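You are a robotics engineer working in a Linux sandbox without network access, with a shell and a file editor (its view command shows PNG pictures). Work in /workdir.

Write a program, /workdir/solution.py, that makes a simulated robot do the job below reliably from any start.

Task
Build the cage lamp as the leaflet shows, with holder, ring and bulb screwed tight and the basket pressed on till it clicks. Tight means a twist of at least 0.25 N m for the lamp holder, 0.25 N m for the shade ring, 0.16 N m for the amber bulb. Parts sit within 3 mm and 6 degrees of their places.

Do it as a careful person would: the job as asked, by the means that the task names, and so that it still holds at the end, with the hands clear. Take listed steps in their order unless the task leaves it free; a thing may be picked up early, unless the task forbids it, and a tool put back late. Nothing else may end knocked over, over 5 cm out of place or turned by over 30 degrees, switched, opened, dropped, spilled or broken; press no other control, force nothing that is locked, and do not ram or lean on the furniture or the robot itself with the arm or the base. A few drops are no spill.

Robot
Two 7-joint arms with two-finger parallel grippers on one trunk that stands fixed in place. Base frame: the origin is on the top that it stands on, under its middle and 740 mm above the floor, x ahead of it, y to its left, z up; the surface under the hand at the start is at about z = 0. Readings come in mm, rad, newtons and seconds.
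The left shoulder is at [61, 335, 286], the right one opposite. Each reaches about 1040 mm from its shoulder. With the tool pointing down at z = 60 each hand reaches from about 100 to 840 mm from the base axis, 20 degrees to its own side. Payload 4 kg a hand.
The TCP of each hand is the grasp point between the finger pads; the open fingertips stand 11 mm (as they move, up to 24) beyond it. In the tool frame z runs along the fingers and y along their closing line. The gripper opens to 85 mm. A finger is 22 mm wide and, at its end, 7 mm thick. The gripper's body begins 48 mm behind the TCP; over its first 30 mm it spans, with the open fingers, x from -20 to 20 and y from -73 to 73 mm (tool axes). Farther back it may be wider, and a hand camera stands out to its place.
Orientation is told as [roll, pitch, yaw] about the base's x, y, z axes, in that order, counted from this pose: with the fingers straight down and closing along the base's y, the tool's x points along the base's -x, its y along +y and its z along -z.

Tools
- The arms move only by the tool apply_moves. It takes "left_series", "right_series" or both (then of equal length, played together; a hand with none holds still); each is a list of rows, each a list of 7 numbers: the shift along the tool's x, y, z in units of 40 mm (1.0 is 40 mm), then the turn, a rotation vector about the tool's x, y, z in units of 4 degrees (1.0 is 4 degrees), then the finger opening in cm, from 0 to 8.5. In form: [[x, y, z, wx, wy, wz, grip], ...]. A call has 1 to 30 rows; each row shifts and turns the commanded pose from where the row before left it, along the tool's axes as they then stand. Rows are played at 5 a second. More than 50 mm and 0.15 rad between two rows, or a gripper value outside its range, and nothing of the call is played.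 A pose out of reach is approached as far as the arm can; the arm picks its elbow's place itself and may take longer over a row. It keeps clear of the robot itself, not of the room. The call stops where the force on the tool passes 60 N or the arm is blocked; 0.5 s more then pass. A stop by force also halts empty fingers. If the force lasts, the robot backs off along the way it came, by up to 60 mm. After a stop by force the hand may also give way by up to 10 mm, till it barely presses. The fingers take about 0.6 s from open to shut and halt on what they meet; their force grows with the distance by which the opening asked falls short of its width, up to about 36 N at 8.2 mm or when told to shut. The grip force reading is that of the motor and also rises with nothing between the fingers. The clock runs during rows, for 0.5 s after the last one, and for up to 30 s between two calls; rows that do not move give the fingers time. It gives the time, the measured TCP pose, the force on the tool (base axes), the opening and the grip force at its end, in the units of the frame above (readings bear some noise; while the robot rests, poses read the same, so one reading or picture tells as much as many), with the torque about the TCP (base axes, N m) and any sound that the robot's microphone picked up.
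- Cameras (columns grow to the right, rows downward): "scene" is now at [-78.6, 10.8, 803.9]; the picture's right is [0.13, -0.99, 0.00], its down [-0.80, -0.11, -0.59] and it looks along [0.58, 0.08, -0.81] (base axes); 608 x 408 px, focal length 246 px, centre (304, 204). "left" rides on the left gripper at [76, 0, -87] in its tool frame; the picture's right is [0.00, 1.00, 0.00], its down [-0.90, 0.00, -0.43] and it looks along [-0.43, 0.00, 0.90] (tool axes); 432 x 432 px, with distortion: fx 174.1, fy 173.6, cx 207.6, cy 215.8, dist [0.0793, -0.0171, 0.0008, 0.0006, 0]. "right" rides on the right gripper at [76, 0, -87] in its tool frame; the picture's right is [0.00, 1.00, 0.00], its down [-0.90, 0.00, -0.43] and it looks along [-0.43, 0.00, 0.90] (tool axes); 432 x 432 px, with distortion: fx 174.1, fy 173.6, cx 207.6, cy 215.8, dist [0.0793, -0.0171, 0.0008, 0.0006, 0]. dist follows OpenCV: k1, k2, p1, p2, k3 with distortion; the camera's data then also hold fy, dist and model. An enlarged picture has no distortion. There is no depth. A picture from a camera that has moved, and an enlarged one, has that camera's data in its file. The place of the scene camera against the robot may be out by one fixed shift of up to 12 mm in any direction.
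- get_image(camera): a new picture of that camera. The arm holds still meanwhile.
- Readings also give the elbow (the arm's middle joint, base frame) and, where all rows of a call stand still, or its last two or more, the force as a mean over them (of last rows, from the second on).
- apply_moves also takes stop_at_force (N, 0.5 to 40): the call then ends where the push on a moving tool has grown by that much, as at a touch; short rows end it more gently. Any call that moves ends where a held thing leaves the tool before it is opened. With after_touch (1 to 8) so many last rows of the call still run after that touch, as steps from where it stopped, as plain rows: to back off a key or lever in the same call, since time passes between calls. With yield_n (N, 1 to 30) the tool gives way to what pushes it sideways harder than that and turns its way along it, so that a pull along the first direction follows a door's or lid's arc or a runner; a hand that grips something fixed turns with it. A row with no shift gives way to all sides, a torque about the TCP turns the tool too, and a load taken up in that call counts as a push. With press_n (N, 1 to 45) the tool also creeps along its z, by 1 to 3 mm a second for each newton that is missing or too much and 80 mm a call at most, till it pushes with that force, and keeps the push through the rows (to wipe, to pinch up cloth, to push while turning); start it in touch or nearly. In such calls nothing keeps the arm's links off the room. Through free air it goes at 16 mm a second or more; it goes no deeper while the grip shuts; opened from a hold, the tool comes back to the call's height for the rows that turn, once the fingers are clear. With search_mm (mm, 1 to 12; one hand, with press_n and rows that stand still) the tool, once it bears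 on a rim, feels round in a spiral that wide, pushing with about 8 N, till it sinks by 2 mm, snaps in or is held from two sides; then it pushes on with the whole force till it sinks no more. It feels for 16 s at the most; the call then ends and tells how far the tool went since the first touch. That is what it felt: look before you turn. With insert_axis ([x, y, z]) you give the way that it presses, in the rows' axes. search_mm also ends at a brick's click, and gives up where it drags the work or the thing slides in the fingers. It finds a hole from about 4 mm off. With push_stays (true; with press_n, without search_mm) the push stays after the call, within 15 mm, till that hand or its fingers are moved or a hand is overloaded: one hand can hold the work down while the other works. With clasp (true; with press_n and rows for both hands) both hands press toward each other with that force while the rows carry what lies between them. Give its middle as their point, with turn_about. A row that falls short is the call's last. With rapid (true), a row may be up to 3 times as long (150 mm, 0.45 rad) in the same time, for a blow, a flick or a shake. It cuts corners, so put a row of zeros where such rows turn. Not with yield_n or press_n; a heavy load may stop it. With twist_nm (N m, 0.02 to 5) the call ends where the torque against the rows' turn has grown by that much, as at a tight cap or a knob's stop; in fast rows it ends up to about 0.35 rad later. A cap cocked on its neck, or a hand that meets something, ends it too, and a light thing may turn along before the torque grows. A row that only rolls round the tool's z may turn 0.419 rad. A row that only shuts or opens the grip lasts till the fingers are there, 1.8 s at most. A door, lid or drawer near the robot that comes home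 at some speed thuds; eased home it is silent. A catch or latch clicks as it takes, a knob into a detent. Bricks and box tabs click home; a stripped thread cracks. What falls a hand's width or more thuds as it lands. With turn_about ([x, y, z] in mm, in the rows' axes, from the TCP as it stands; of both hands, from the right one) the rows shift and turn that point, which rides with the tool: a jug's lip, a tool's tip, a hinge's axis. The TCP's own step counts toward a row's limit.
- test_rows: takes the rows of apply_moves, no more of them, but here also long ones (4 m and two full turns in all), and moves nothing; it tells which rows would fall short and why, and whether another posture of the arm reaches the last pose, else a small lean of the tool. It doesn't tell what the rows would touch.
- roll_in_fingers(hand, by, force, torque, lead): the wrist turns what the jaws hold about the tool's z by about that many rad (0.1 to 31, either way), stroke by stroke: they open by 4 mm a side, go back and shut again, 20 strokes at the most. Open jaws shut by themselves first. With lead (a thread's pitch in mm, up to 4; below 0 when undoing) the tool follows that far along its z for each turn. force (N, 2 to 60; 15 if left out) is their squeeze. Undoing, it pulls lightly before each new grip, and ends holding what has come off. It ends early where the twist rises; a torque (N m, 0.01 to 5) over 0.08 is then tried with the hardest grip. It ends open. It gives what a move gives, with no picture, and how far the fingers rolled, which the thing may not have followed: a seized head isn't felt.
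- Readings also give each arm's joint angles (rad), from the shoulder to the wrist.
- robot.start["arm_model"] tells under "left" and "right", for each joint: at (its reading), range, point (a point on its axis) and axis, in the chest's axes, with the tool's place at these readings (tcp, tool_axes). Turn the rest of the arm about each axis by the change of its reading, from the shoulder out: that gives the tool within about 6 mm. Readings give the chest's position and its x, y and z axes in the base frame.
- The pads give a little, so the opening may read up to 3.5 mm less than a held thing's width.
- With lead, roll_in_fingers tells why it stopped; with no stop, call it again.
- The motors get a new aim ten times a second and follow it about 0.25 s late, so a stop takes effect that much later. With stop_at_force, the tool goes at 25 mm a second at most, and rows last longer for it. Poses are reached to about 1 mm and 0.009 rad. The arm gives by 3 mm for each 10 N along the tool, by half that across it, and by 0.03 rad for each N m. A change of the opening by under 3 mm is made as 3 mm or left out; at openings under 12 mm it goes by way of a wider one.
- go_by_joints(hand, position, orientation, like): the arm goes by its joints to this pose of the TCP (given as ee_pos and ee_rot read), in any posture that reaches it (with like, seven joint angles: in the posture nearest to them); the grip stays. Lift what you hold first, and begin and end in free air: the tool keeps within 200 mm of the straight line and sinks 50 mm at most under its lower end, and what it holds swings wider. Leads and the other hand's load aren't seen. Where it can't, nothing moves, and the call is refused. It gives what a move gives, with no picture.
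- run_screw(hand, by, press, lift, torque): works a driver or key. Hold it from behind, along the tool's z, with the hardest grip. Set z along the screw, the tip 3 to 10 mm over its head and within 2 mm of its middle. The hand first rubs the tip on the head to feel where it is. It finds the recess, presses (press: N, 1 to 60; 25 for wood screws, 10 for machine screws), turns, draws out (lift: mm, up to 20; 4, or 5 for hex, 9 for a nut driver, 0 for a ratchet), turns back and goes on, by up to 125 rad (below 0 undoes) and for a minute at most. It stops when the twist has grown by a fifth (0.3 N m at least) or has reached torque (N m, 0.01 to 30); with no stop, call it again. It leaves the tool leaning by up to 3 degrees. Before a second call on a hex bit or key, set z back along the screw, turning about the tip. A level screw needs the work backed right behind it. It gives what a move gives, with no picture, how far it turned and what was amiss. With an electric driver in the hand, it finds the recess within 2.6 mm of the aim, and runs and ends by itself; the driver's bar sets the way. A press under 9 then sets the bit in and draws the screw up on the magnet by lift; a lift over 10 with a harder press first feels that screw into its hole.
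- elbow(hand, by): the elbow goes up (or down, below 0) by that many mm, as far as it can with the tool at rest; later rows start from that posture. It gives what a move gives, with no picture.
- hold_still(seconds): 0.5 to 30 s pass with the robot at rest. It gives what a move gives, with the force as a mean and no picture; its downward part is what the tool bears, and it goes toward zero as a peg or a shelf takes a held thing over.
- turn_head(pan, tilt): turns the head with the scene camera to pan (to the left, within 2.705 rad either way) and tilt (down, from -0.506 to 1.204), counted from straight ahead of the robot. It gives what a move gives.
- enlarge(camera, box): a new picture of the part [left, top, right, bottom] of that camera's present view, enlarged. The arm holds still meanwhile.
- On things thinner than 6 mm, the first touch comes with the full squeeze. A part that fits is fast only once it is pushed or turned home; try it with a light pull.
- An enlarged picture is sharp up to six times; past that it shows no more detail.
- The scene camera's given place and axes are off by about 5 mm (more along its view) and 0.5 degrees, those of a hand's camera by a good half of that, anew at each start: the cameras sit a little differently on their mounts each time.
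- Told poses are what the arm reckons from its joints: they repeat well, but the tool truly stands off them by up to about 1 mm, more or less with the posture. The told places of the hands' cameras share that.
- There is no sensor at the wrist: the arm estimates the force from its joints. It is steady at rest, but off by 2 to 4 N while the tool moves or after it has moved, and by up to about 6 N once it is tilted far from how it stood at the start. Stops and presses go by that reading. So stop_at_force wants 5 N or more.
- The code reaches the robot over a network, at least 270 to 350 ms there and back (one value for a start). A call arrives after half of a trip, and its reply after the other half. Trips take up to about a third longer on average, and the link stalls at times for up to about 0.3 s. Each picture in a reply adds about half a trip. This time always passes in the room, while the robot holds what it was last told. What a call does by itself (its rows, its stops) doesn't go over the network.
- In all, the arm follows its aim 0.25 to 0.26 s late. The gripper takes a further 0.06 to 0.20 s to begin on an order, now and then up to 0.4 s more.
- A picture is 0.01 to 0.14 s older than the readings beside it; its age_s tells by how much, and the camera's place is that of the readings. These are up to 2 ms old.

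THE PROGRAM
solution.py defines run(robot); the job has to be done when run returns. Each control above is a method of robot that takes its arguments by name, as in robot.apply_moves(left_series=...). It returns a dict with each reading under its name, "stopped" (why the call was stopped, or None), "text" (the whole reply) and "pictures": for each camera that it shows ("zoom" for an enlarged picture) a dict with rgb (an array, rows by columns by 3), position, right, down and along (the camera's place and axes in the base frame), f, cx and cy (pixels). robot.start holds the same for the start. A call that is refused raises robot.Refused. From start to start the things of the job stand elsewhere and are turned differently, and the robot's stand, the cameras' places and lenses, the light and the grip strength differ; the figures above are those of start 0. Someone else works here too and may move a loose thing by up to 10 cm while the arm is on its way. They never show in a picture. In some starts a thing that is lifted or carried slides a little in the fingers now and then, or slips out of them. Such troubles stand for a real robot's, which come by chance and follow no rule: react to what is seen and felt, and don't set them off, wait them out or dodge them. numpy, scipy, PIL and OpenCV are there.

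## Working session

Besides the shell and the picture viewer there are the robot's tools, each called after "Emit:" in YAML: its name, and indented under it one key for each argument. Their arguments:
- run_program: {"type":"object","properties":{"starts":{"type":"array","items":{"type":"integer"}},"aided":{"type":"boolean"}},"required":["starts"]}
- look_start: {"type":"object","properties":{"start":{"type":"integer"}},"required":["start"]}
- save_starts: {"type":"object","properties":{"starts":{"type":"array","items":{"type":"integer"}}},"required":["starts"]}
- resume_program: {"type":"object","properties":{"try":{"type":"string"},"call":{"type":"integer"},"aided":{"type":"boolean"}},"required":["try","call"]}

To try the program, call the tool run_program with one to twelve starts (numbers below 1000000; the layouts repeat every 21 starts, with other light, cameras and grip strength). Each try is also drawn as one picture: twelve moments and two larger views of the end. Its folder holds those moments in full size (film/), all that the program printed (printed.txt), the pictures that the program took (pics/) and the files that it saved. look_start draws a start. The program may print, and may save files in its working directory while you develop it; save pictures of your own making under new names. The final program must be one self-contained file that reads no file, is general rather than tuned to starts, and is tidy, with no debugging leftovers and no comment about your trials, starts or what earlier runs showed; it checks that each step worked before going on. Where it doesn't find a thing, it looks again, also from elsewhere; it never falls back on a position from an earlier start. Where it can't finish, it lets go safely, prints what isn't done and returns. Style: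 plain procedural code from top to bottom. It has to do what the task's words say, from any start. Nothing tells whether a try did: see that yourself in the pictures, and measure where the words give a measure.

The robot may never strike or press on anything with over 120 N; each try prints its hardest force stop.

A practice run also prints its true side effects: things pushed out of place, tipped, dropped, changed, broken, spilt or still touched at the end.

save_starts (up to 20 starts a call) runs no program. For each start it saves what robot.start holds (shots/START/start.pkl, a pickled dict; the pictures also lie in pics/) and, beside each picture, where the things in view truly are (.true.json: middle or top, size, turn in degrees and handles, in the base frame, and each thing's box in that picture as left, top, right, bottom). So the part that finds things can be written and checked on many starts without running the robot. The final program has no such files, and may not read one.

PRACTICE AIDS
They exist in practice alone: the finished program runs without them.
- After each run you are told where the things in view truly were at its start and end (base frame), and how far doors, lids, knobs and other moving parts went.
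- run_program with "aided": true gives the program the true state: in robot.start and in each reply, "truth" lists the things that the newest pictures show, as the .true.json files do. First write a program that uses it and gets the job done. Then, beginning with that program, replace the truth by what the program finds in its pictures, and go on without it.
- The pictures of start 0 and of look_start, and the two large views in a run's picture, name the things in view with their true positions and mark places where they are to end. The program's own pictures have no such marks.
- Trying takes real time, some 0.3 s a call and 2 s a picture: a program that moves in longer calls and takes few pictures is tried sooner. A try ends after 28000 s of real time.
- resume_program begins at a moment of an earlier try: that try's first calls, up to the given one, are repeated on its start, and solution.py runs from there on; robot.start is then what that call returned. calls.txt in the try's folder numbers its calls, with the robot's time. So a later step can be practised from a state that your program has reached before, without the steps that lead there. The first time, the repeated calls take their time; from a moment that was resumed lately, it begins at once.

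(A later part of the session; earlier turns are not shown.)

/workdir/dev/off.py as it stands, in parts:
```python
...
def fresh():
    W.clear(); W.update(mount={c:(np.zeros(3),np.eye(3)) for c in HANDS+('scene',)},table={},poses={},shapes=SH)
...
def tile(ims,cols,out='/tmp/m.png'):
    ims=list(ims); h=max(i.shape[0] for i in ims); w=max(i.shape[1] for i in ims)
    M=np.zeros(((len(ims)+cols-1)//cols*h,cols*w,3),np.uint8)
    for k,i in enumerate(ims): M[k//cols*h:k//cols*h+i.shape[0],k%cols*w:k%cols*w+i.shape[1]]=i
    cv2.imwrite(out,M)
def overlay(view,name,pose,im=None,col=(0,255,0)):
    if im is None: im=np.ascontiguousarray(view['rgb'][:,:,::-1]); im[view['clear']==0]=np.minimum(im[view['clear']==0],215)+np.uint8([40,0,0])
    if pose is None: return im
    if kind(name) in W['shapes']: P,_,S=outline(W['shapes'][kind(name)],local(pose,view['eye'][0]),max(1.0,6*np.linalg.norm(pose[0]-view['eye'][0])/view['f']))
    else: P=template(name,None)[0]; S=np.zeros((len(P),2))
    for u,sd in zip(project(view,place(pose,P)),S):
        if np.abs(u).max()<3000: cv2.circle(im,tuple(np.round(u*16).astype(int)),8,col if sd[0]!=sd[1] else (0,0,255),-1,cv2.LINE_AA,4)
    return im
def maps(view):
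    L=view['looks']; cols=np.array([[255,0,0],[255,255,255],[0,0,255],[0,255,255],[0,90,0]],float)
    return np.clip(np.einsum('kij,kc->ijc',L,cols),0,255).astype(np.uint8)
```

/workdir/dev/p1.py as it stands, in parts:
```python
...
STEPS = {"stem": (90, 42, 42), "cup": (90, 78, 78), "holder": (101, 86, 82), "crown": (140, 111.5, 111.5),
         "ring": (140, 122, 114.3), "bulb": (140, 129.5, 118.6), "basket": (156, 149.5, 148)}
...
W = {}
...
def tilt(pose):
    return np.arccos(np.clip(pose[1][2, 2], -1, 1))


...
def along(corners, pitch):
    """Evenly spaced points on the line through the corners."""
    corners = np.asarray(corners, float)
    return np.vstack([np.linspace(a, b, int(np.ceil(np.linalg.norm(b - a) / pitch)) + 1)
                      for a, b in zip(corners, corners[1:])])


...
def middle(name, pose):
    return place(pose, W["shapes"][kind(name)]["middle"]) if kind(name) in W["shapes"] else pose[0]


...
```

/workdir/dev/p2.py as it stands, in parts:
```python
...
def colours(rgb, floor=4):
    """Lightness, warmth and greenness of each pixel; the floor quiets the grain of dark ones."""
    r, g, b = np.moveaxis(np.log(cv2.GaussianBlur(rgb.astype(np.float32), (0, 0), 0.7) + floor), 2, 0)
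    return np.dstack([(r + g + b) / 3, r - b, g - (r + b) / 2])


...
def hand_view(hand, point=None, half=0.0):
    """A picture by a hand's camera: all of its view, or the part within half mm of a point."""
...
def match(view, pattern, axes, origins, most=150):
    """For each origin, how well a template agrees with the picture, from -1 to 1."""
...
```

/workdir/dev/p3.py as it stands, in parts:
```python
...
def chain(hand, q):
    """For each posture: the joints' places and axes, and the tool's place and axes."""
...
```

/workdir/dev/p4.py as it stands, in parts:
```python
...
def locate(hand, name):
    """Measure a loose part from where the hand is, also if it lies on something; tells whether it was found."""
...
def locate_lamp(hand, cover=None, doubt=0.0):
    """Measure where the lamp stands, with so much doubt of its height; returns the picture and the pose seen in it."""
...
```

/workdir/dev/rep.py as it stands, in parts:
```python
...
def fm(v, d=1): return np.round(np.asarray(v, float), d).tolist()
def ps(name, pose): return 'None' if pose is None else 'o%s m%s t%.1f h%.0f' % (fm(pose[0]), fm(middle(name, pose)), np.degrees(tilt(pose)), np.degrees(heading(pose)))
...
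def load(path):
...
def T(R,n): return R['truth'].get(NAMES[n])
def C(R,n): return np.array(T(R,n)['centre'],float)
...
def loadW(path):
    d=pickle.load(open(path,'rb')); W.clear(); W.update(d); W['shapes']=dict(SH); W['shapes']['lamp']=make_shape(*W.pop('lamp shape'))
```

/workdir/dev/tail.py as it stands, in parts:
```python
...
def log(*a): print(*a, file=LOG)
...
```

View /tmp/m.png

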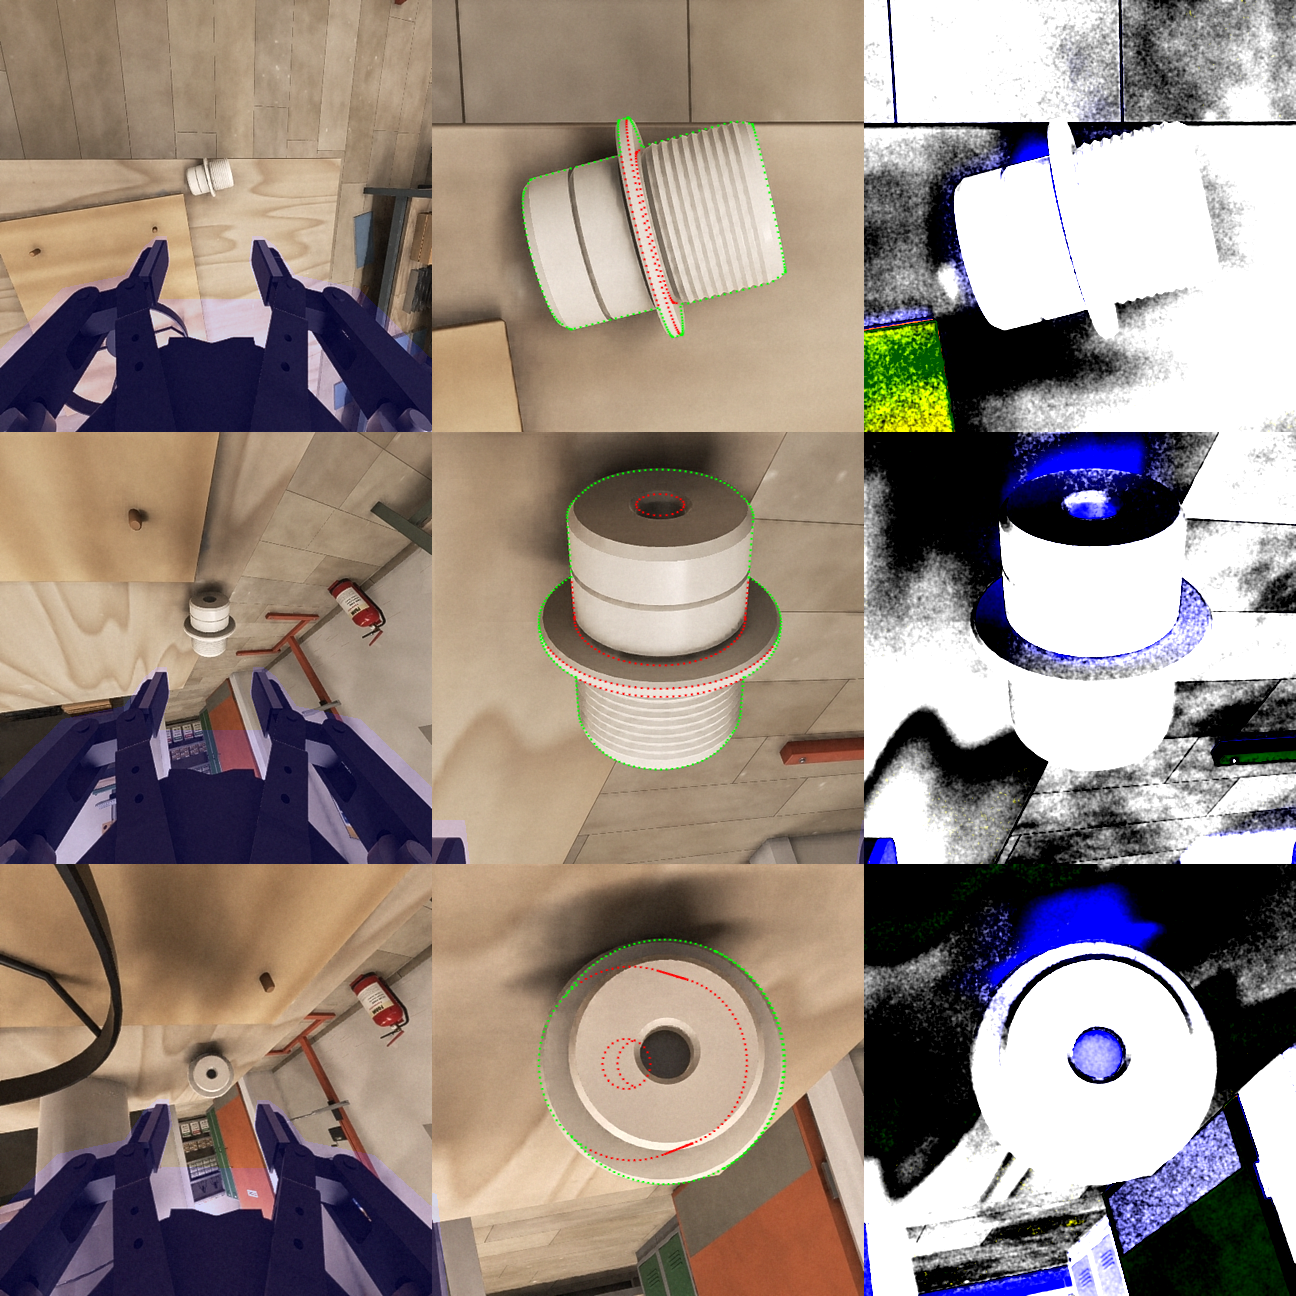

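```bash
cd /workdir && export OMP_NUM_THREADS=1 OPENBLAS_NUM_THREADS=1 && sed -n '/> mount bulb/,/> screw bulb/p' runs/025_start137/log.txt | cut -c1-200 | grep  "^=\|^!!\|^> " | grep -v "^> measure\|^> plan_take"| head -70; grep -h -A1 "!! locate_lamp" runs/025_*/log.txt | grep "= locate" | cut -c1-100
```

```text
> mount bulb call 358
> take bulb call 358
= plan_take bulb  left [599.6, 327.3, 50.8] z[0.0, 0.0, -1.0] w65 lean105
= measure bulb False  1.08 o[569.2, 370.7, 31.6] m[598.8, 331.1, 31.6] t90.0 h127
= locate left bulb R053_locate True o[569.2, 370.7, 31.6] m[598.8, 331.1, 31.6] t90.0 h127 TRUE bulb [599.0, 332.0, 31.0] y37.0 t90
= plan_take bulb  left [610.0, 311.5, 41.9] z[0.05, 0.36, -0.93] w65 lean75
= measure bulb False  0.54 o[651.1, 259.9, 31.6] m[621.6, 299.6, 31.6] t90.0 h127
= measure bulb False  0.58 o[592.8, 377.0, 8.2] m[607.1, 332.7, 25.0] t70.3 h-72
= measure bulb True  0.85 o[568.7, 370.4, 31.6] m[598.4, 330.8, 31.6] t90.0 h127
= locate left bulb R054_locate True o[568.7, 370.4, 31.6] m[598.4, 330.8, 31.6] t90.0 h127 TRUE bulb [599.0, 332.0, 31.0] y37.0 t90
= plan_take bulb  left [611.8, 312.9, 42.3] z[-0.16, 0.21, -0.97] w65 lean75
= see_in_hand left bulb R055_see_in_hand was [-66.9, 0.4, 28.4] now [-66.7, -0.2, 27.6] d0.2 world o[569.4, 370.4, 32.3] m[599.1, 330.8, 32.1] t90.2 h122 TRUE bulb [599.0, 332.0, 31.0] y37.0 t90
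= see_in_hand left bulb R056_see_in_hand was [-66.7, -0.2, 27.6] now [-66.4, -0.2, 28.5] d0.2 world o[569.0, 369.9, 92.0] m[598.6, 330.2, 92.0] t90.0 h-136 TRUE bulb [598.0, 331.0, 91.0] y38.0 t90
> put_on left call 376
= see_in_hand left bulb R057_see_in_hand was [-66.4, -0.2, 28.5] now [-66.9, -0.2, 28.7] d0.1 world o[474.0, 24.0, 178.9] m[473.9, 24.0, 228.4] t0.1 h-117 TRUE bulb [472.0, 22.0, 227.0] y60.0 t0
!! locate_lamp the lamp is not where it stood
= locate_lamp left R058_locate_lamp None TRUE lamp [474.0, 25.0, 45.0] y-107.0 t0
!! put_on the lamp is not where it stood
> get_clear call 383
> set_down left call 384
> take bulb call 390
= plan_take bulb  left [392.9, -213.9, 42.5] z[0.2, 0.17, -0.97] w65 lean75
= measure bulb False  1.08 o[450.9, -169.5, 31.6] m[412.3, -200.5, 31.6] t90.0 h39
= locate left bulb R059_locate True o[450.9, -169.5, 31.6] m[412.3, -200.5, 31.6] t90.0 h39 TRUE bulb [412.0, -201.0, 32.0] y-51.0 t90
= plan_take bulb  left [394.9, -214.5, 42.3] z[0.2, 0.16, -0.97] w65 lean75
= see_in_hand left bulb R060_see_in_hand was [-66.8, -0.4, 29.1] now [-66.5, -0.6, 28.3] d0.3 world o[450.7, -169.9, 32.2] m[412.0, -200.9, 31.9] t90.3 h37 TRUE bulb [412.0, -201.0, 32.0] y-51.0 t90
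= see_in_hand left bulb R061_see_in_hand was [-66.5, -0.6, 28.3] now [-66.9, -0.7, 28.6] d0.1 world o[451.4, -169.8, 92.3] m[412.6, -200.6, 92.2] t90.1 h-3 TRUE bulb [413.0, -200.0, 91.0] y-50.0 t90
> put_on left call 401
= see_in_hand left bulb R062_see_in_hand was [-66.9, -0.7, 28.6] now [-65.4, -1.0, 27.9] d0.6 world o[474.9, 24.4, 180.7] m[474.6, 23.9, 230.2] t0.7 h-117 TRUE bulb [473.0, 23.0, 229.0] y54.0 t1
!! locate_lamp the lamp is not where it stood
= locate_lamp left R063_locate_lamp None TRUE lamp [474.0, 25.0, 45.0] y-107.0 t0
!! put_on the lamp is not where it stood
> get_clear call 408
> set_down left call 409
> take bulb call 415
= plan_take bulb  left [393.0, -214.8, 41.3] z[0.2, 0.17, -0.96] w65 lean75
= measure bulb False  1.09 o[443.1, -160.3, 31.6] m[405.5, -192.4, 31.6] t90.0 h40
= locate left bulb R064_locate True o[443.1, -160.3, 31.6] m[405.5, -192.4, 31.6] t90.0 h40 TRUE bulb [406.0, -192.0, 32.0] y130.0 t90
= plan_take bulb  left [388.4, -206.9, 42.3] z[0.2, 0.17, -0.97] w65 lean75
= see_in_hand left bulb R065_see_in_hand was [-66.4, -0.8, 28.7] now [-66.3, -0.7, 28.0] d0.4 world o[442.9, -160.4, 32.3] m[405.2, -192.5, 32.0] t90.4 h48 TRUE bulb [406.0, -192.0, 32.0] y130.0 t90
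= see_in_hand left bulb R066_see_in_hand was [-66.3, -0.7, 28.0] now [-66.4, -0.7, 28.6] d0.2 world o[443.5, -161.0, 92.0] m[405.8, -193.1, 91.9] t90.1 h42 TRUE bulb [406.0, -193.0, 91.0] y130.0 t90
> put_on left call 426
= see_in_hand left bulb R067_see_in_hand was [-66.4, -0.7, 28.6] now [-65.4, -1.0, 28.8] d0.0 world o[473.9, 24.2, 179.9] m[473.9, 24.0, 229.4] t0.2 h-118 TRUE bulb [472.0, 23.0, 228.0] y77.0 t0
!! locate_lamp the lamp is not where it stood
= locate_lamp left R068_locate_lamp None TRUE lamp [474.0, 25.0, 45.0] y-107.0 t0
!! put_on the lamp is not where it stood
> get_clear call 433
> set_down left call 434
> take bulb call 440
= plan_take bulb  left [393.4, -214.6, 41.7] z[0.2, 0.17, -0.97] w65 lean75
= measure bulb False  0.68 o[346.7, -249.9, 47.9] m[384.3, -219.3, 38.1] t101.3 h-141
= locate left bulb R069_locate True o[346.7, -249.9, 47.9] m[384.3, -219.3, 38.1] t101.3 h-141 TRUE bulb [415.0, -195.0, 30.0] y96.0 t79
= plan_take bulb  left [404.8, -202.6, 42.6] z[-0.51, -0.42, -0.75] w65 lean60
= measure bulb False  0.52 o[351.6, -239.3, -5.1] m[387.2, -215.0, 19.2] t60.5 h34
= measure bulb False  1.17 o[453.5, -164.2, 22.4] m[415.6, -194.7, 31.2] t79.8 h-141
= locate left bulb R070_locate True o[453.5, -164.2, 22.4] m[415.6, -194.7, 31.2] t79.8 h-141 TRUE bulb [415.0, -195.0, 30.0] y96.0 t79
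= plan_take bulb  left [397.7, -209.1, 45.0] z[0.26, 0.21, -0.94] w65 lean60
= measure bulb False  1.15 o[452.0, -164.7, 21.1] m[414.1, -195.1, 30.4] t79.2 h-141
= locate left bulb R071_locate True o[452.0, -164.7, 21.1] m[414.1, -195.1, 30.4] t79.2 h-141 TRUE bulb [415.0, -195.0, 30.0] y96.0 t79
= plan_take bulb  left [396.3, -209.4, 44.6] z[0.26, 0.21, -0.94] w65 lean60
= see_in_hand left bulb R072_see_in_hand was [-59.4, 0.3, 45.3] now [-60.1, 0.4, 45.1] d0.5 world o[452.5, -164.3, 21.5] m[414.5, -194.8, 30.4] t79.7 h-141 TRUE bulb [415.0, -195.0, 30.0] y96.0 t79
= see_in_hand left bulb R073_see_in_hand was [-60.1, 0.4, 45.1] now [-58.6, -0.2, 47.2] d0.6 world o[452.4, -165.0, 79.3] m[414.5, -195.6, 88.7] t79.0 h-141 TRUE bulb [415.0, -195.0, 88.0] y92.0 t78
> put_on left call 460
= see_in_hand left bulb R074_see_in_hand was [-58.6, -0.2, 47.2] now [-57.2, -0.4, 47.8] d0.2 world o[473.4, 23.4, 179.8] m[473.6, 23.7, 229.3] t0.4 h-117 TRUE bulb [472.0, 23.0, 228.0] y78.0 t1
= locate_lamp left R075_locate_lamp o[475.9, 26.0, -0.0] m[475.9, 26.0, 87.2] t0.0 h78 TRUE lamp [474.0, 25.0, 45.0] y-107.0 t0
= put_on 65.0 underside 130.6
= locate_lamp left  o[473.6, 24.8, 0.0] m[473.6, 24.8, 87.2] t0.0 h75 TRUE lamp [474.0, 25.0, 45.0] y-107.0 t0
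= see_on_lamp left bulb 129.5 R076_see_on_lamp True 0.77 o[472.7, 24.0, 129.1] m[474.0, 24.2, 178.6] t1.5 h75 TRUE bulb [474.0, 25.0, 179.0] y77.0 t0 TRUE lamp [474.0, 25.0, 45.0] y-107.0 t0
> screw bulb call 474
= locate_lamp left R060_locate_lamp None TRUE lamp [491.0, 23.0, 45.0] y93.0 t0
= locate_lamp left R065_locate_lamp None TRUE lamp [472.0, 49.0, 45.0] y-57.0 t0
= locate_lamp left R070_locate_lamp None TRUE lamp [472.0, 49.0, 45.0] y-57.0 t0
= locate_lamp left R075_locate_lamp None TRUE lamp [472.0, 49.0, 45.0] y-57.0 t0
= locate_lamp left R058_locate_lamp None TRUE lamp [474.0, 25.0, 45.0] y-107.0 t0
= locate_lamp left R063_locate_lamp None TRUE lamp [474.0, 25.0, 45.0] y-107.0 t0
= locate_lamp left R068_locate_lamp None TRUE lamp [474.0, 25.0, 45.0] y-107.0 t0
= locate_lamp left R060_locate_lamp None TRUE lamp [507.0, 16.0, 45.0] y84.0 t0
= locate_lamp right R074_locate_lamp None TRUE lamp [507.0, 16.0, 45.0] y84.0 t0
```

```bash
cd /workdir && export OMP_NUM_THREADS=1 OPENBLAS_NUM_THREADS=1 && cat > /tmp/a3.py <<'EOF'
exec(open('/workdir/dev/rep.py').read())
ims=[]
_fit=fit
def fit(v,n,p,*a,**k):
    o=_fit(v,n,p,*a,**k); print('   fit %.2f'%o[0],ps(n,o[1])); return o
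for f in ['025_start137/R058_locate_lamp','025_start133/R065_locate_lamp','025_start139/R060_locate_lamp','025_start137/R075_locate_lamp']:
    R=load('/workdir/runs/'+f+'.pkl'); p=W['poses']['lamp']; print(f,ps('lamp',p),C(R,'lamp'))
    try: locate_lamp(*R['args'])
    except Trouble: pass
    ims+=[overlay(VIEWS[0],'lamp',p),maps(VIEWS[0])]
tile(ims,4)
EOF
python3 /tmp/a3.py
```

```text
025_start137/R058_locate_lamp o[473.7, 24.4, 0.0] m[473.7, 24.4, 87.2] t0.0 h78 [474.  25.  45.]
   fit 0.00 o[473.7, 24.4, 0.0] m[473.7, 24.4, 87.2] t0.0 h78
   fit 0.00 o[477.2, 24.4, 0.0] m[477.2, 24.4, 87.2] t0.0 h78
   fit 0.03 o[480.4, -30.5, -0.0] m[480.4, -30.5, 87.2] t0.0 h78
   fit 0.03 o[483.8, -30.8, 0.0] m[483.8, -30.8, 87.2] t0.0 h78
025_start133/R065_locate_lamp o[471.3, 47.8, 0.0] m[471.3, 47.8, 87.2] t0.0 h-58 [472.  49.  45.]
   fit 0.00 o[471.3, 47.8, 0.0] m[471.3, 47.8, 87.2] t0.0 h-58
   fit 0.00 o[467.8, 47.8, 0.0] m[467.8, 47.8, 87.2] t0.0 h-58
   fit 0.06 o[517.3, -75.0, -0.0] m[517.3, -75.0, 87.2] t0.0 h-58
   fit 0.09 o[529.7, -78.2, -0.0] m[529.7, -78.2, 87.2] t0.0 h-58
025_start139/R060_locate_lamp o[506.7, 16.1, 0.0] m[506.7, 16.1, 87.2] t0.0 h82 [507.  16.  45.]
   fit 0.00 o[506.7, 16.1, 0.0] m[506.7, 16.1, 87.2] t0.0 h82
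   fit 0.00 o[508.5, 17.9, 0.0] m[508.5, 17.9, 87.2] t0.0 h82
   fit 0.12 o[427.7, -86.9, -0.0] m[427.7, -86.9, 87.2] t0.0 h82
   fit 0.16 o[426.1, -74.5, 0.0] m[426.1, -74.5, 87.2] t0.0 h82
025_start137/R075_locate_lamp o[473.7, 24.4, 0.0] m[473.7, 24.4, 87.2] t0.0 h78 [474.  25.  45.]
   fit 0.61 o[475.9, 26.0, -0.0] m[475.9, 26.0, 87.2] t0.0 h78
   fit 0.61 o[475.8, 26.0, -0.0] m[475.8, 26.0, 87.2] t0.0 h78
```

View /tmp/m.png

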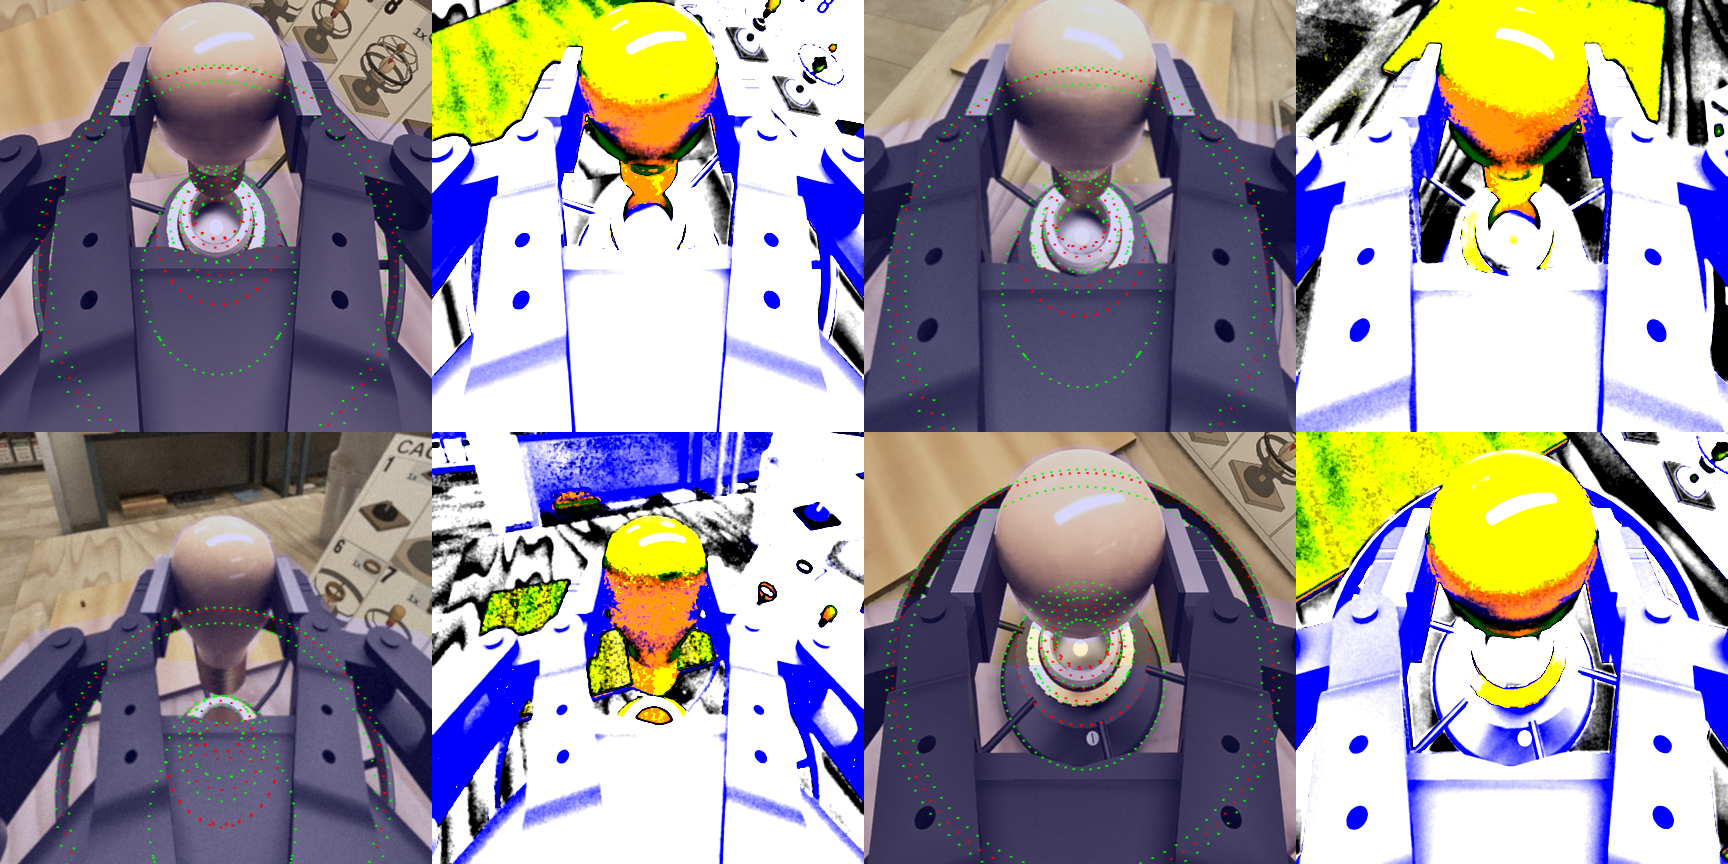

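```bash
cd /workdir && export OMP_NUM_THREADS=1 OPENBLAS_NUM_THREADS=1 && for s in 128 132 135; do grep -B7 -A9 "did not get around" runs/025_start$s/log.txt | grep -v "^> " | cut -c1-230; echo; done; cat > /tmp/a4.py <<'EOF'
exec(open('/workdir/dev/rep.py').read())
import re
loadW('/workdir/runs/025_start142/W0114.pkl')
def dev(h,a,b):
    q=along([a,b],0.05); p=chain(h,q)[2]; d=p[-1]-p[0]; s=np.clip((p-p[0])@d/(d@d+1e-9),0,1)
    return np.linalg.norm(p-p[0]-s[:,None]*d,axis=1).max(), min(p[0,2],p[-1,2])-p[:,2].min(), np.abs(np.subtract(a,b)).max()
print(dev('right',[-0.58, 0.29, 0.32, 0.23, -0.19, 2.04, 0.66],[0.74, 0.9, -0.86, 1.96, -0.84, -0.13, -2.13]))
print(dev('left',[-0.47, -0.03, 0.2, 1.62, 0.01, 1.55, 0.66],[0.32, 0.42, -0.63, 2.38, -1.24, 0.44, 0.8]))
for f in sorted(glob.glob('/workdir/runs/025*/log.txt')):
    last={}; ref=False
    for l in open(f):
        if 'REFUSED' in l: ref=True
        m=re.match(r'  (\d+) t(\d+) (go_by|apply) ([lr]) .*?\[([^\]]*)\] E ',l)
        if m:
            q=np.array(eval('['+m[5]+']'))
            if len(q)!=7: continue
            h={'l':'left','r':'right'}[m[4]]
            if m[3]=='go_by' and h in last:
                d=dev(h,last[h],q)
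                if d[0]>130 or d[1]>30 or ref: print(f[-12:-8],m[1],fm(d),'after refusal' if ref else '')
                ref=False
            last[h]=q
EOF
python3 /tmp/a4.py
```

```text
= locate right cup R020_locate True o[624.3, -220.1, 9.0] m[624.3, -220.1, 20.5] t0.0 h0 TRUE cup [625.0, -220.0, 21.0] y90.0 t0
= plan_take cup  right [624.3, -220.1, 32.9] z[0.0, 0.0, -1.0] w72 lean0
  72 t169 apply r 1 [624.5, -220.2, 123.4] [-0.1, -0.1, -45.2] F [0.8, -0.5, -1.3] Mz 0.16 w 71.7 0.1  E [356.0, -290.0, 582.0]  
  73 t170 apply r 3 [624.5, -220.3, 77.5] [-0.1, -0.1, -45.1] F [0.2, -0.8, -1.0] Mz 0.15 w 71.7 0.0  E [373.0, -288.0, 564.0]  
  74 t173 apply r 10 [624.1, -220.4, 32.4] [-0.1, -0.1, -45.1] F [0.2, -0.4, -2.5] Mz 0.2 w 71.7 0.0 [0.15, 0.92, -0.08, 1.35, 0.08, 0.88, 2.1] E [391.0, -285.0, 542.0]  
= see_in_hand right cup R021_see_in_hand was [0.1, 0.4, 23.4] now None d0.0 world None TRUE cup [589.0, -184.0, 21.0] y90.0 t0
!! take the fingers did not get around the cup
  76 t175 apply r 1 [624.1, -220.3, 32.8] [-0.1, -0.1, -45.1] F [0.1, -0.3, -2.5] Mz 0.21 w 81.5 0.1  E [391.0, -285.0, 542.0]  
  77 t178 apply r 7 [624.4, -220.6, 123.1] [-0.1, -0.1, -45.2] F [0.2, -0.9, -1.8] Mz 0.08 w 81.5 0.1  E [356.0, -291.0, 582.0]  
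= plan_take cup  right [624.3, -220.1, 32.9] z[0.0, 0.0, -1.0] w72 lean0
  78 t181 apply r 1 [624.1, -220.2, 122.7] [-0.1, -0.1, -45.1] F [0.3, -1.0, -2.2] Mz 0.09 w 71.7 0.0  E [357.0, -290.0, 582.0]  
  79 t184 go_by r  [624.3, -219.9, 122.8] [-0.2, -0.1, -74.9] F [1.2, -1.3, -2.4] Mz 0.12 w 71.7 0.0 [0.16, 0.79, -0.06, 1.27, 0.05, 1.08, 1.61] E [357.0, -287.0, 581.0]  

= locate right crown R038_locate True o[473.2, -296.4, 10.4] m[473.2, -296.6, 31.9] t0.5 h-85 TRUE crown [473.0, -297.0, 30.0] y95.0 t0
= plan_take crown  right [436.0, -376.1, 66.2] z[0.0, 0.01, -1.0] w23 lean0
  236 t473 apply r 1 [436.3, -377.3, 156.0] [-0.2, -0.3, 154.8] F [0.7, -0.6, -0.8] Mz -0.11 w 23.1 0.1  E [208.0, -353.0, 679.0]  
  237 t475 apply r 3 [435.5, -376.4, 111.0] [-0.2, -0.3, 154.8] F [0.5, -0.6, -2.6] Mz 0.04 w 23.1 0.0  E [240.0, -357.0, 665.0]  
  238 t478 apply r 10 [435.6, -376.4, 66.0] [-0.2, -0.3, 154.8] F [0.0, 0.1, -1.4] Mz 0.07 w 22.8 0.0 [-0.12, 0.55, 0.01, 2.06, -0.02, 0.54, -0.29] E [276.0, -362.0, 645.0]  
= see_in_hand right crown R039_see_in_hand was [0.3, -88.2, 55.9] now None d0.0 world None TRUE crown [497.0, -238.0, 30.0] y95.0 t0
!! take the fingers did not get around the crown
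  240 t480 apply r 1 [435.9, -376.5, 66.2] [-0.2, -0.3, 154.8] F [-0.1, 0.1, -1.3] Mz 0.07 w 32.7 0.1  E [276.0, -362.0, 646.0]  
  241 t482 apply r 7 [435.9, -376.7, 156.6] [-0.2, -0.2, 154.8] F [-0.4, -1.9, -1.4] Mz -0.08 w 33.3 0.1  E [207.0, -352.0, 680.0]  
= plan_take crown  right [510.4, -217.7, 67.7] z[0.0, 0.01, -1.0] w23 lean0
  242 t484 apply r 1 [436.0, -376.7, 156.6] [-0.2, -0.3, 154.8] F [-0.6, -1.8, -1.5] Mz -0.07 w 23.1 0.0  E [207.0, -352.0, 679.0]  
  243 t486 go_by r  [510.0, -218.3, 157.8] [-0.1, -0.3, 154.8] F [-0.1, -1.3, -0.2] Mz -0.07 w 23.1 0.1 [0.19, 0.52, -0.06, 1.67, 0.03, 0.95, -0.71] E [267.0, -295.0, 650.0]  

= locate left ring R044_locate True o[646.4, 261.3, 9.0] m[646.4, 261.3, 15.5] t0.0 h0 TRUE ring [646.0, 263.0, 16.0] y-27.0 t0
= plan_take ring  left [646.4, 261.3, 31.5] z[0.0, 0.0, -1.0] w74 lean0
  265 t507 apply l 1 [646.0, 261.6, 121.4] [-0.1, -0.1, 105.0] F [-0.6, -1.6, 0.1] Mz 0.14 w 74.4 0.1  E [368.0, 308.0, 571.0]  
  266 t509 apply l 3 [646.2, 261.5, 76.1] [-0.1, -0.1, 105.0] F [-0.3, -1.4, 0.2] Mz 0.21 w 74.4 0.0  E [384.0, 307.0, 553.0]  
  267 t511 apply l 9 [646.0, 261.0, 31.3] [0.0, -0.1, 104.9] F [0.0, -2.2, 0.3] Mz 0.12 w 74.4 0.1  E [400.0, 302.0, 532.0]  
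= see_in_hand left ring R045_see_in_hand was [-0.1, -0.4, 22.3] now None d0.0 world None TRUE ring [622.0, 313.0, 16.0] y-27.0 t0
!! take the fingers did not get around the ring
  269 t513 apply l 1 [646.1, 261.2, 31.6] [0.0, -0.1, 105.0] F [0.1, -2.3, 0.2] Mz 0.12 w 84.5 0.0  E [400.0, 302.0, 532.0]  
  270 t516 apply l 7 [646.8, 261.1, 121.8] [-0.1, 0.0, 105.0] F [-0.5, -0.7, -0.2] Mz -0.01 w 84.5 0.1  E [368.0, 307.0, 571.0]  
= plan_take ring  left [646.4, 261.3, 31.5] z[0.0, 0.0, -1.0] w74 lean0
  271 t518 apply l 1 [646.7, 261.1, 121.3] [0.0, -0.1, 105.0] F [-0.4, -0.6, -0.1] Mz -0.04 w 74.4 0.1  E [369.0, 307.0, 571.0]  
  272 t521 go_by l  [646.9, 261.2, 121.4] [0.0, -0.1, 135.0] F [-0.7, -1.9, 0.1] Mz 0.19 w 74.4 0.1 [0.1, 0.83, -0.02, 1.2, 0.02, 1.11, 0.66] E [369.0, 303.0, 570.0]  

(np.float64(475.0137765276063), np.float64(0.0), np.float64(2.79))
(np.float64(190.81714294402937), np.float64(0.0), np.float64(1.25))
t128 118 [117.2, 115.9, 1.8] 
t128 241 [42.1, 37.9, 1.4] 
t128 376 [99.4, 96.6, 1.2] 
t128 386 [48.5, 32.6, 1.0] 
t131 30 [143.2, 0.0, 3.4] 
t131 370 [134.6, 0.0, 1.4] 
t131 371 [139.3, 0.0, 1.2] 
t131 399 [135.2, 0.0, 1.4] 
t131 400 [162.2, 0.0, 1.2] 
t131 417 [51.3, 45.8, 1.2] 
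t131 427 [51.2, 36.8, 1.0] 
t131 499 [46.5, 41.1, 1.5] 
t132 30 [135.6, 0.0, 3.4] 
t132 45 [37.6, 33.4, 1.0] 
t132 386 [6.9, 0.0, 0.5] after refusal
t132 396 [84.9, 82.1, 1.2] 
t132 404 [179.5, 0.0, 1.3] 
t132 431 [79.2, 61.4, 1.1] 
t132 441 [37.5, 31.3, 1.0] 
t133 30 [143.1, 0.0, 3.4] 
t133 351 [135.3, 0.0, 1.4] 
t133 367 [147.6, 0.0, 1.3] 
t133 380 [198.9, 0.0, 1.3] 
t133 391 [132.0, 0.0, 1.0] 
t133 415 [132.0, 0.0, 1.0] 
t133 432 [55.7, 51.4, 2.2] 
t133 440 [70.5, 66.0, 1.1] 
t133 457 [72.5, 65.6, 1.2] 
t133 465 [71.6, 65.6, 1.1] 
t133 482 [71.8, 66.1, 1.2] 
t133 490 [4.9, 0.0, 0.6] after refusal
t133 592 [51.4, 45.2, 1.5] 
t135 387 [58.0, 56.5, 1.5] 
t135 397 [37.1, 30.3, 0.8] 
t136 30 [139.5, 0.0, 3.4] 
t136 245 [139.2, 0.0, 1.1] 
t136 358 [76.2, 49.9, 1.7] 
t137 30 [134.4, 0.0, 3.4] 
t137 378 [70.5, 68.4, 1.6] 
t137 386 [83.9, 52.4, 1.3] 
t137 403 [81.8, 52.4, 1.3] 
t137 411 [81.4, 53.8, 1.3] 
t137 428 [78.7, 62.3, 1.3] 
t137 436 [84.4, 55.6, 1.3] 
t137 444 [38.3, 32.0, 0.8] 
t137 450 [45.8, 36.8, 0.8] 
t137 462 [62.5, 60.6, 1.3] 
t137 472 [38.0, 32.1, 0.8] 
t137 543 [39.5, 32.1, 2.1] 
t139 30 [131.3, 0.0, 3.4] 
t139 74 [1.5, 0.0, 1.6] after refusal
t139 387 [77.8, 75.3, 2.5] 
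t139 395 [8.7, 0.0, 0.6] after refusal
t139 404 [182.2, 0.0, 1.4] 
t139 430 [47.7, 41.2, 1.9] 
t139 463 [65.8, 64.6, 1.5] 
t139 484 [75.7, 65.7, 1.1] 
t139 494 [42.8, 35.3, 0.9] 
t142 125 [157.5, 0.0, 1.4] 
t142 154 [190.4, 0.0, 1.2] 
t142 160 [190.8, 0.0, 1.2] 
t142 172 [475.0, 0.0, 2.8] 
t143 16 [135.5, 0.0, 1.8] 
t143 65 [22.3, 0.0, 0.6] after refusal
t143 136 [88.1, 37.7, 2.5] 
t143 265 [46.1, 41.6, 1.5] 
t143 408 [27.9, 15.2, 1.2] after refusal
t145 16 [154.6, 0.0, 1.9] 
t145 29 [133.7, 0.0, 3.3] 
t145 98 [32.8, 30.9, 1.6] 
t145 99 [134.0, 18.8, 1.3] 
t145 112 [150.8, 128.2, 1.3] 
t145 239 [142.4, 0.0, 1.5] 
t145 446 [68.8, 61.1, 1.6] 
t145 456 [36.6, 33.6, 0.8] 
t145 617 [145.0, 0.0, 1.0] 
t146 30 [136.2, 0.0, 3.4] 
t146 167 [172.7, 0.0, 0.9] 
```

```bash
cd /workdir && export OMP_NUM_THREADS=1 OPENBLAS_NUM_THREADS=1 && cat > /tmp/a5.py <<'EOF'
exec(open('/workdir/dev/rep.py').read())
ims=[]
for f in sorted(glob.glob('/workdir/runs/02[25]*/R*_locate.pkl')):
    R=pickle.load(open(f,'rb'))
    if R['args'][1]!='holder': continue
    R=load(f); p=W['poses']['holder']
    if np.linalg.norm(middle('holder',p)-C(R,'holder'))>25: continue
    h=R['args'][0]; hand_view(h); v=hand_view(h,np.zeros(3),1)
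    c=colours(v['rgb'])-W['table'][h]
    g=np.clip(np.dstack([-c[...,1]*600+60]*3),0,255).astype(np.uint8)
    k=np.clip(np.dstack([(-c[...,1]+0.25*c[...,0])*500+60]*3),0,255).astype(np.uint8)
    ims.append(cv2.resize(np.hstack([v['rgb'][:,:,::-1],g,k]),None,fx=0.33,fy=0.33,interpolation=cv2.INTER_AREA)); print(f[14:],fm(W['table'][h],2))
tile(ims,3)
EOF
python3 /tmp/a5.py
```

```text
022_start0/R026_locate.pkl [4.91, 0.28, 0.01]
022_start1/R027_locate.pkl [4.84, 0.31, 0.04]
022_start12/R029_locate.pkl [4.85, 0.29, 0.03]
022_start4/R030_locate.pkl [4.83, 0.25, 0.04]
022_start4/R031_locate.pkl [4.83, 0.25, 0.04]
025_start128/R029_locate.pkl [4.87, 0.3, 0.04]
025_start128/R032_locate.pkl [4.87, 0.3, 0.04]
025_start131/R034_locate.pkl [4.9, 0.34, 0.02]
025_start132/R029_locate.pkl [4.84, 0.35, 0.03]
025_start133/R030_locate.pkl [4.84, 0.28, 0.03]
025_start135/R027_locate.pkl [4.94, 0.29, 0.02]
025_start135/R029_locate.pkl [4.94, 0.29, 0.02]
025_start136/R026_locate.pkl [4.78, 0.26, 0.03]
025_start137/R029_locate.pkl [4.86, 0.34, 0.04]
025_start139/R033_locate.pkl [4.87, 0.38, 0.02]
025_start142/R031_locate.pkl [4.88, 0.37, 0.02]
025_start142/R032_locate.pkl [4.88, 0.37, 0.02]
025_start143/R031_locate.pkl [4.92, 0.34, 0.03]
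025_start143/R032_locate.pkl [4.92, 0.34, 0.03]
025_start143/R035_locate.pkl [4.92, 0.34, 0.03]
025_start145/R026_locate.pkl [4.68, 0.37, 0.02]
025_start145/R027_locate.pkl [4.93, 0.33, 0.03]
025_start145/R030_locate.pkl [4.93, 0.33, 0.03]
025_start146/R028_locate.pkl [5.03, 0.38, 0.02]
025_start146/R029_locate.pkl [5.03, 0.38, 0.02]
025_start146/R030_locate.pkl [5.03, 0.38, 0.02]
025_start146/R031_locate.pkl [5.03, 0.38, 0.02]
```

View /tmp/m.png

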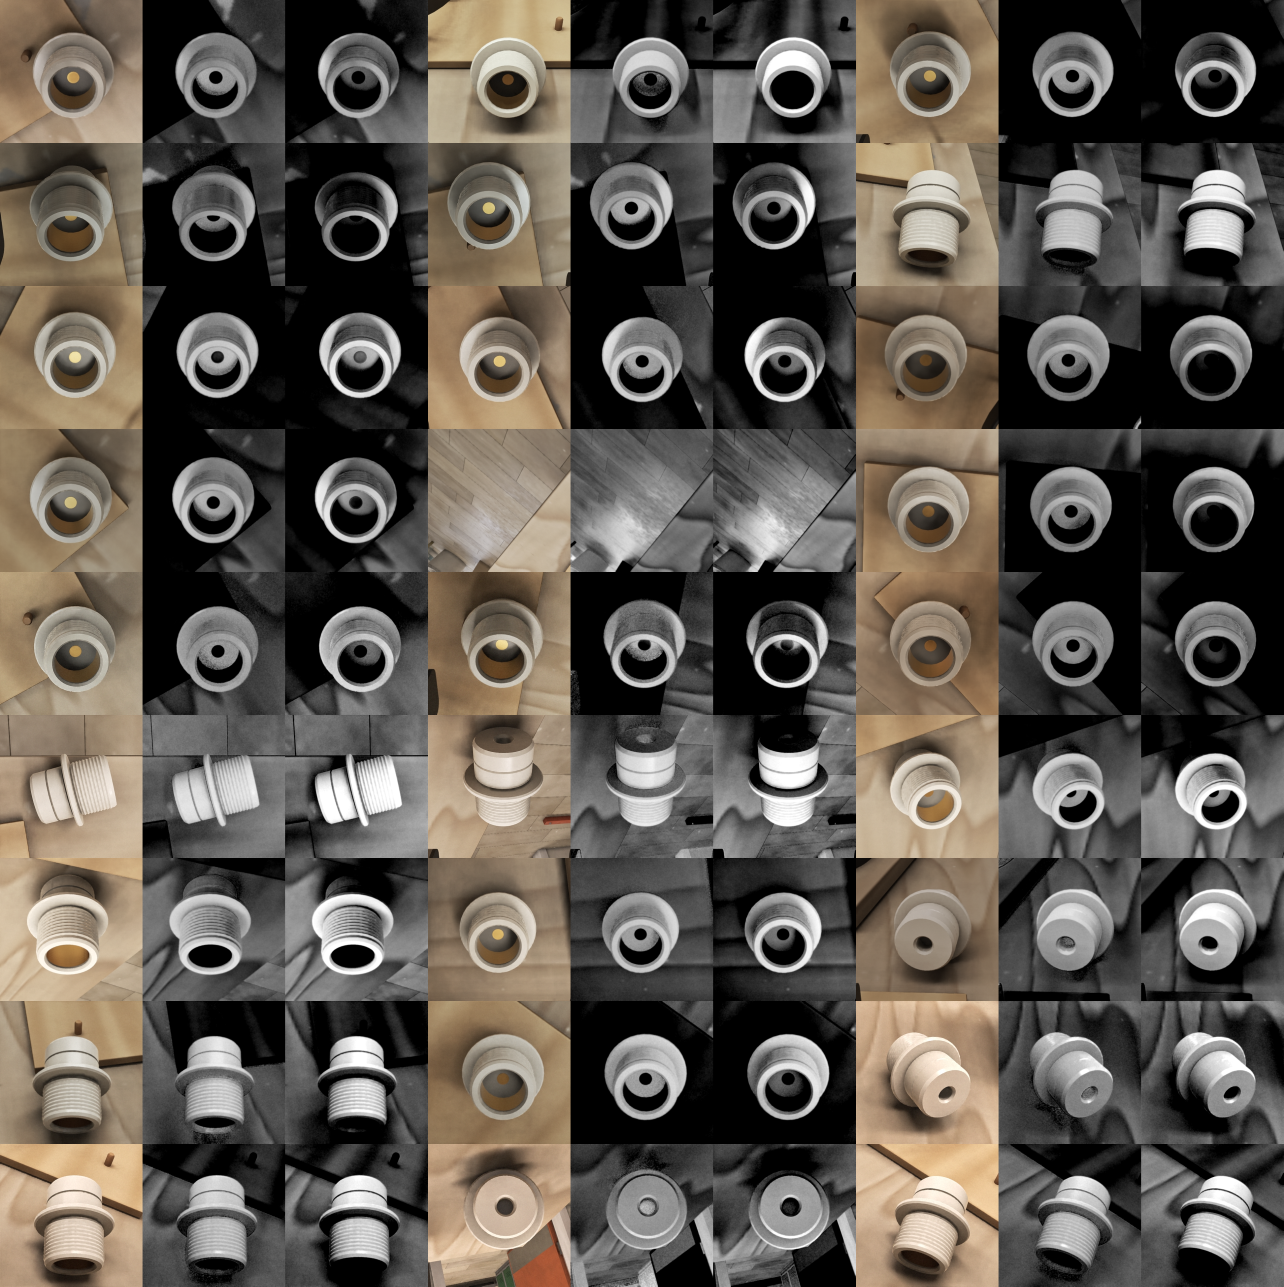

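```bash
cd /workdir && export OMP_NUM_THREADS=1 OPENBLAS_NUM_THREADS=1 && cp -r dev /tmp/dev_025 && cat > /tmp/ds.py <<'EOF'
exec(open('/workdir/dev/rep.py').read())
part=int(sys.argv[1]); out=[]
_m=measure
def measure(view,name,centre,aloft):
    o=_m(view,name,centre,aloft)
    out.append(dict(f=f,k=len(VIEWS)-1,name=name,centre=centre,aloft=aloft,q=o[0],pose=o[1],true=T(R,name),prior=prior,poses=dict(W['poses']))); return o
for f in sorted(glob.glob('/workdir/runs/02[235]*/R*_locate.pkl'))[part::2]:
    R=load(f); prior=W['poses'][R['args'][1]]
    try: locate(*R['args'])
    except Exception as e: print(f,e)
pickle.dump(out,open('/tmp/ds%d.pkl'%part,'wb'))
EOF
time (python3 /tmp/ds.py 0 & python3 /tmp/ds.py 1; wait); cat > /tmp/ds_show.py <<'EOF'
exec(open('/workdir/dev/rep.py').read()); fresh()
D=sorted(pickle.load(open('/tmp/ds0.pkl','rb'))+pickle.load(open('/tmp/ds1.pkl','rb')),key=lambda d:(d['name'],d['q']))
for n in STEPS:
    good=[];bad=[]
    for d in D:
        if d['name']!=n or d['pose'] is None: continue
        e=np.linalg.norm(middle(n,d['pose'])-d['true']['centre']); dt=abs(np.degrees(tilt(d['pose']))-d['true']['tilt'])
        if n in('ring','stem'): dt=min(dt,abs(180-np.degrees(tilt(d['pose']))-d['true']['tilt']))
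        (good if e<4.5 and dt<8 else bad).append('%.2f'%d['q']+('a' if d['aloft'] else '')+('' if e<4.5 and dt<8 or d['q']<0.65 else '(%s e%.0f dt%.0f)'%(d['f'][14:-11],e,dt)))
    print(n,'good',' '.join(good)); print('    bad',' '.join(bad))
EOF
python3 /tmp/ds_show.py
```

```text
stem good 0.70 0.75 0.79 0.83 0.86 0.89 0.95 0.95 1.05 1.09 1.10 1.11 1.11 1.12 1.15 1.16 1.16 1.17 1.21 1.21 1.22 1.22 1.24 1.25 1.28 1.29 1.30 1.39
    bad 
cup good 0.94 1.01 1.11 1.17 1.20 1.20 1.21 1.21 1.21 1.22 1.23 1.25 1.26 1.27 1.27 1.27 1.27 1.27 1.28 1.28 1.28 1.29 1.29 1.30 1.30 1.30 1.31 1.31 1.35 1.36
    bad 
holder good 0.80 0.80 0.85 0.85 0.88 0.90 0.98 0.98 0.99 1.00 1.01 1.01 1.08 1.08 1.09 1.11 1.12 1.13 1.13 1.14 1.15 1.15 1.16 1.16
    bad 0.22 0.28 0.29 0.30a 0.31 0.38 0.39a 0.40 0.40a 0.41 0.41 0.42 0.46 0.46a 0.48 0.49a 0.50 0.53a 0.54a 0.54 0.58a 0.62 0.65a(025_start146/R031 e2 dt37) 0.74(025_start146/R029 e5 dt34)
crown good 1.08 1.08 1.13 1.16 1.17 1.18 1.18 1.18 1.21 1.22 1.22 1.23 1.23 1.23 1.24 1.24 1.25 1.25 1.27 1.28 1.28 1.28 1.28 1.29 1.29 1.30 1.31
    bad 
ring good 0.78 0.80 0.83 0.90 0.94 1.05 1.22a 1.24 1.26a 1.27a 1.28 1.29 1.30 1.31 1.31 1.32 1.32 1.32 1.32 1.32 1.32 1.32 1.33 1.33 1.34
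    bad 0.48 0.50
bulb good 0.66a 0.72 0.80 0.82 0.85a 0.89 0.93 0.94 0.95 0.96 0.97 0.97 0.99 1.01 1.02 1.03 1.04 1.04 1.05 1.06 1.08 1.08 1.09 1.10 1.11 1.13 1.13 1.13 1.15 1.15 1.15 1.15 1.17 1.20 1.24 1.27 1.27 1.29 1.30 1.30 1.31 1.31 1.31 1.32
    bad 0.26a 0.37 0.39 0.40a 0.41a 0.51 0.52 0.54 0.54 0.57 0.58 0.68(025_start137/R069 e40 dt22) 0.69(025_start139/R062 e39 dt0)
basket good 1.03 1.05 1.06 1.07 1.08 1.08 1.11 1.13 1.14 1.14 1.15 1.15 1.19 1.19 1.21 1.21 1.22 1.23 1.25
    bad 
real	4m10.161s
user	7m54.519s
sys	0m2.762s
```

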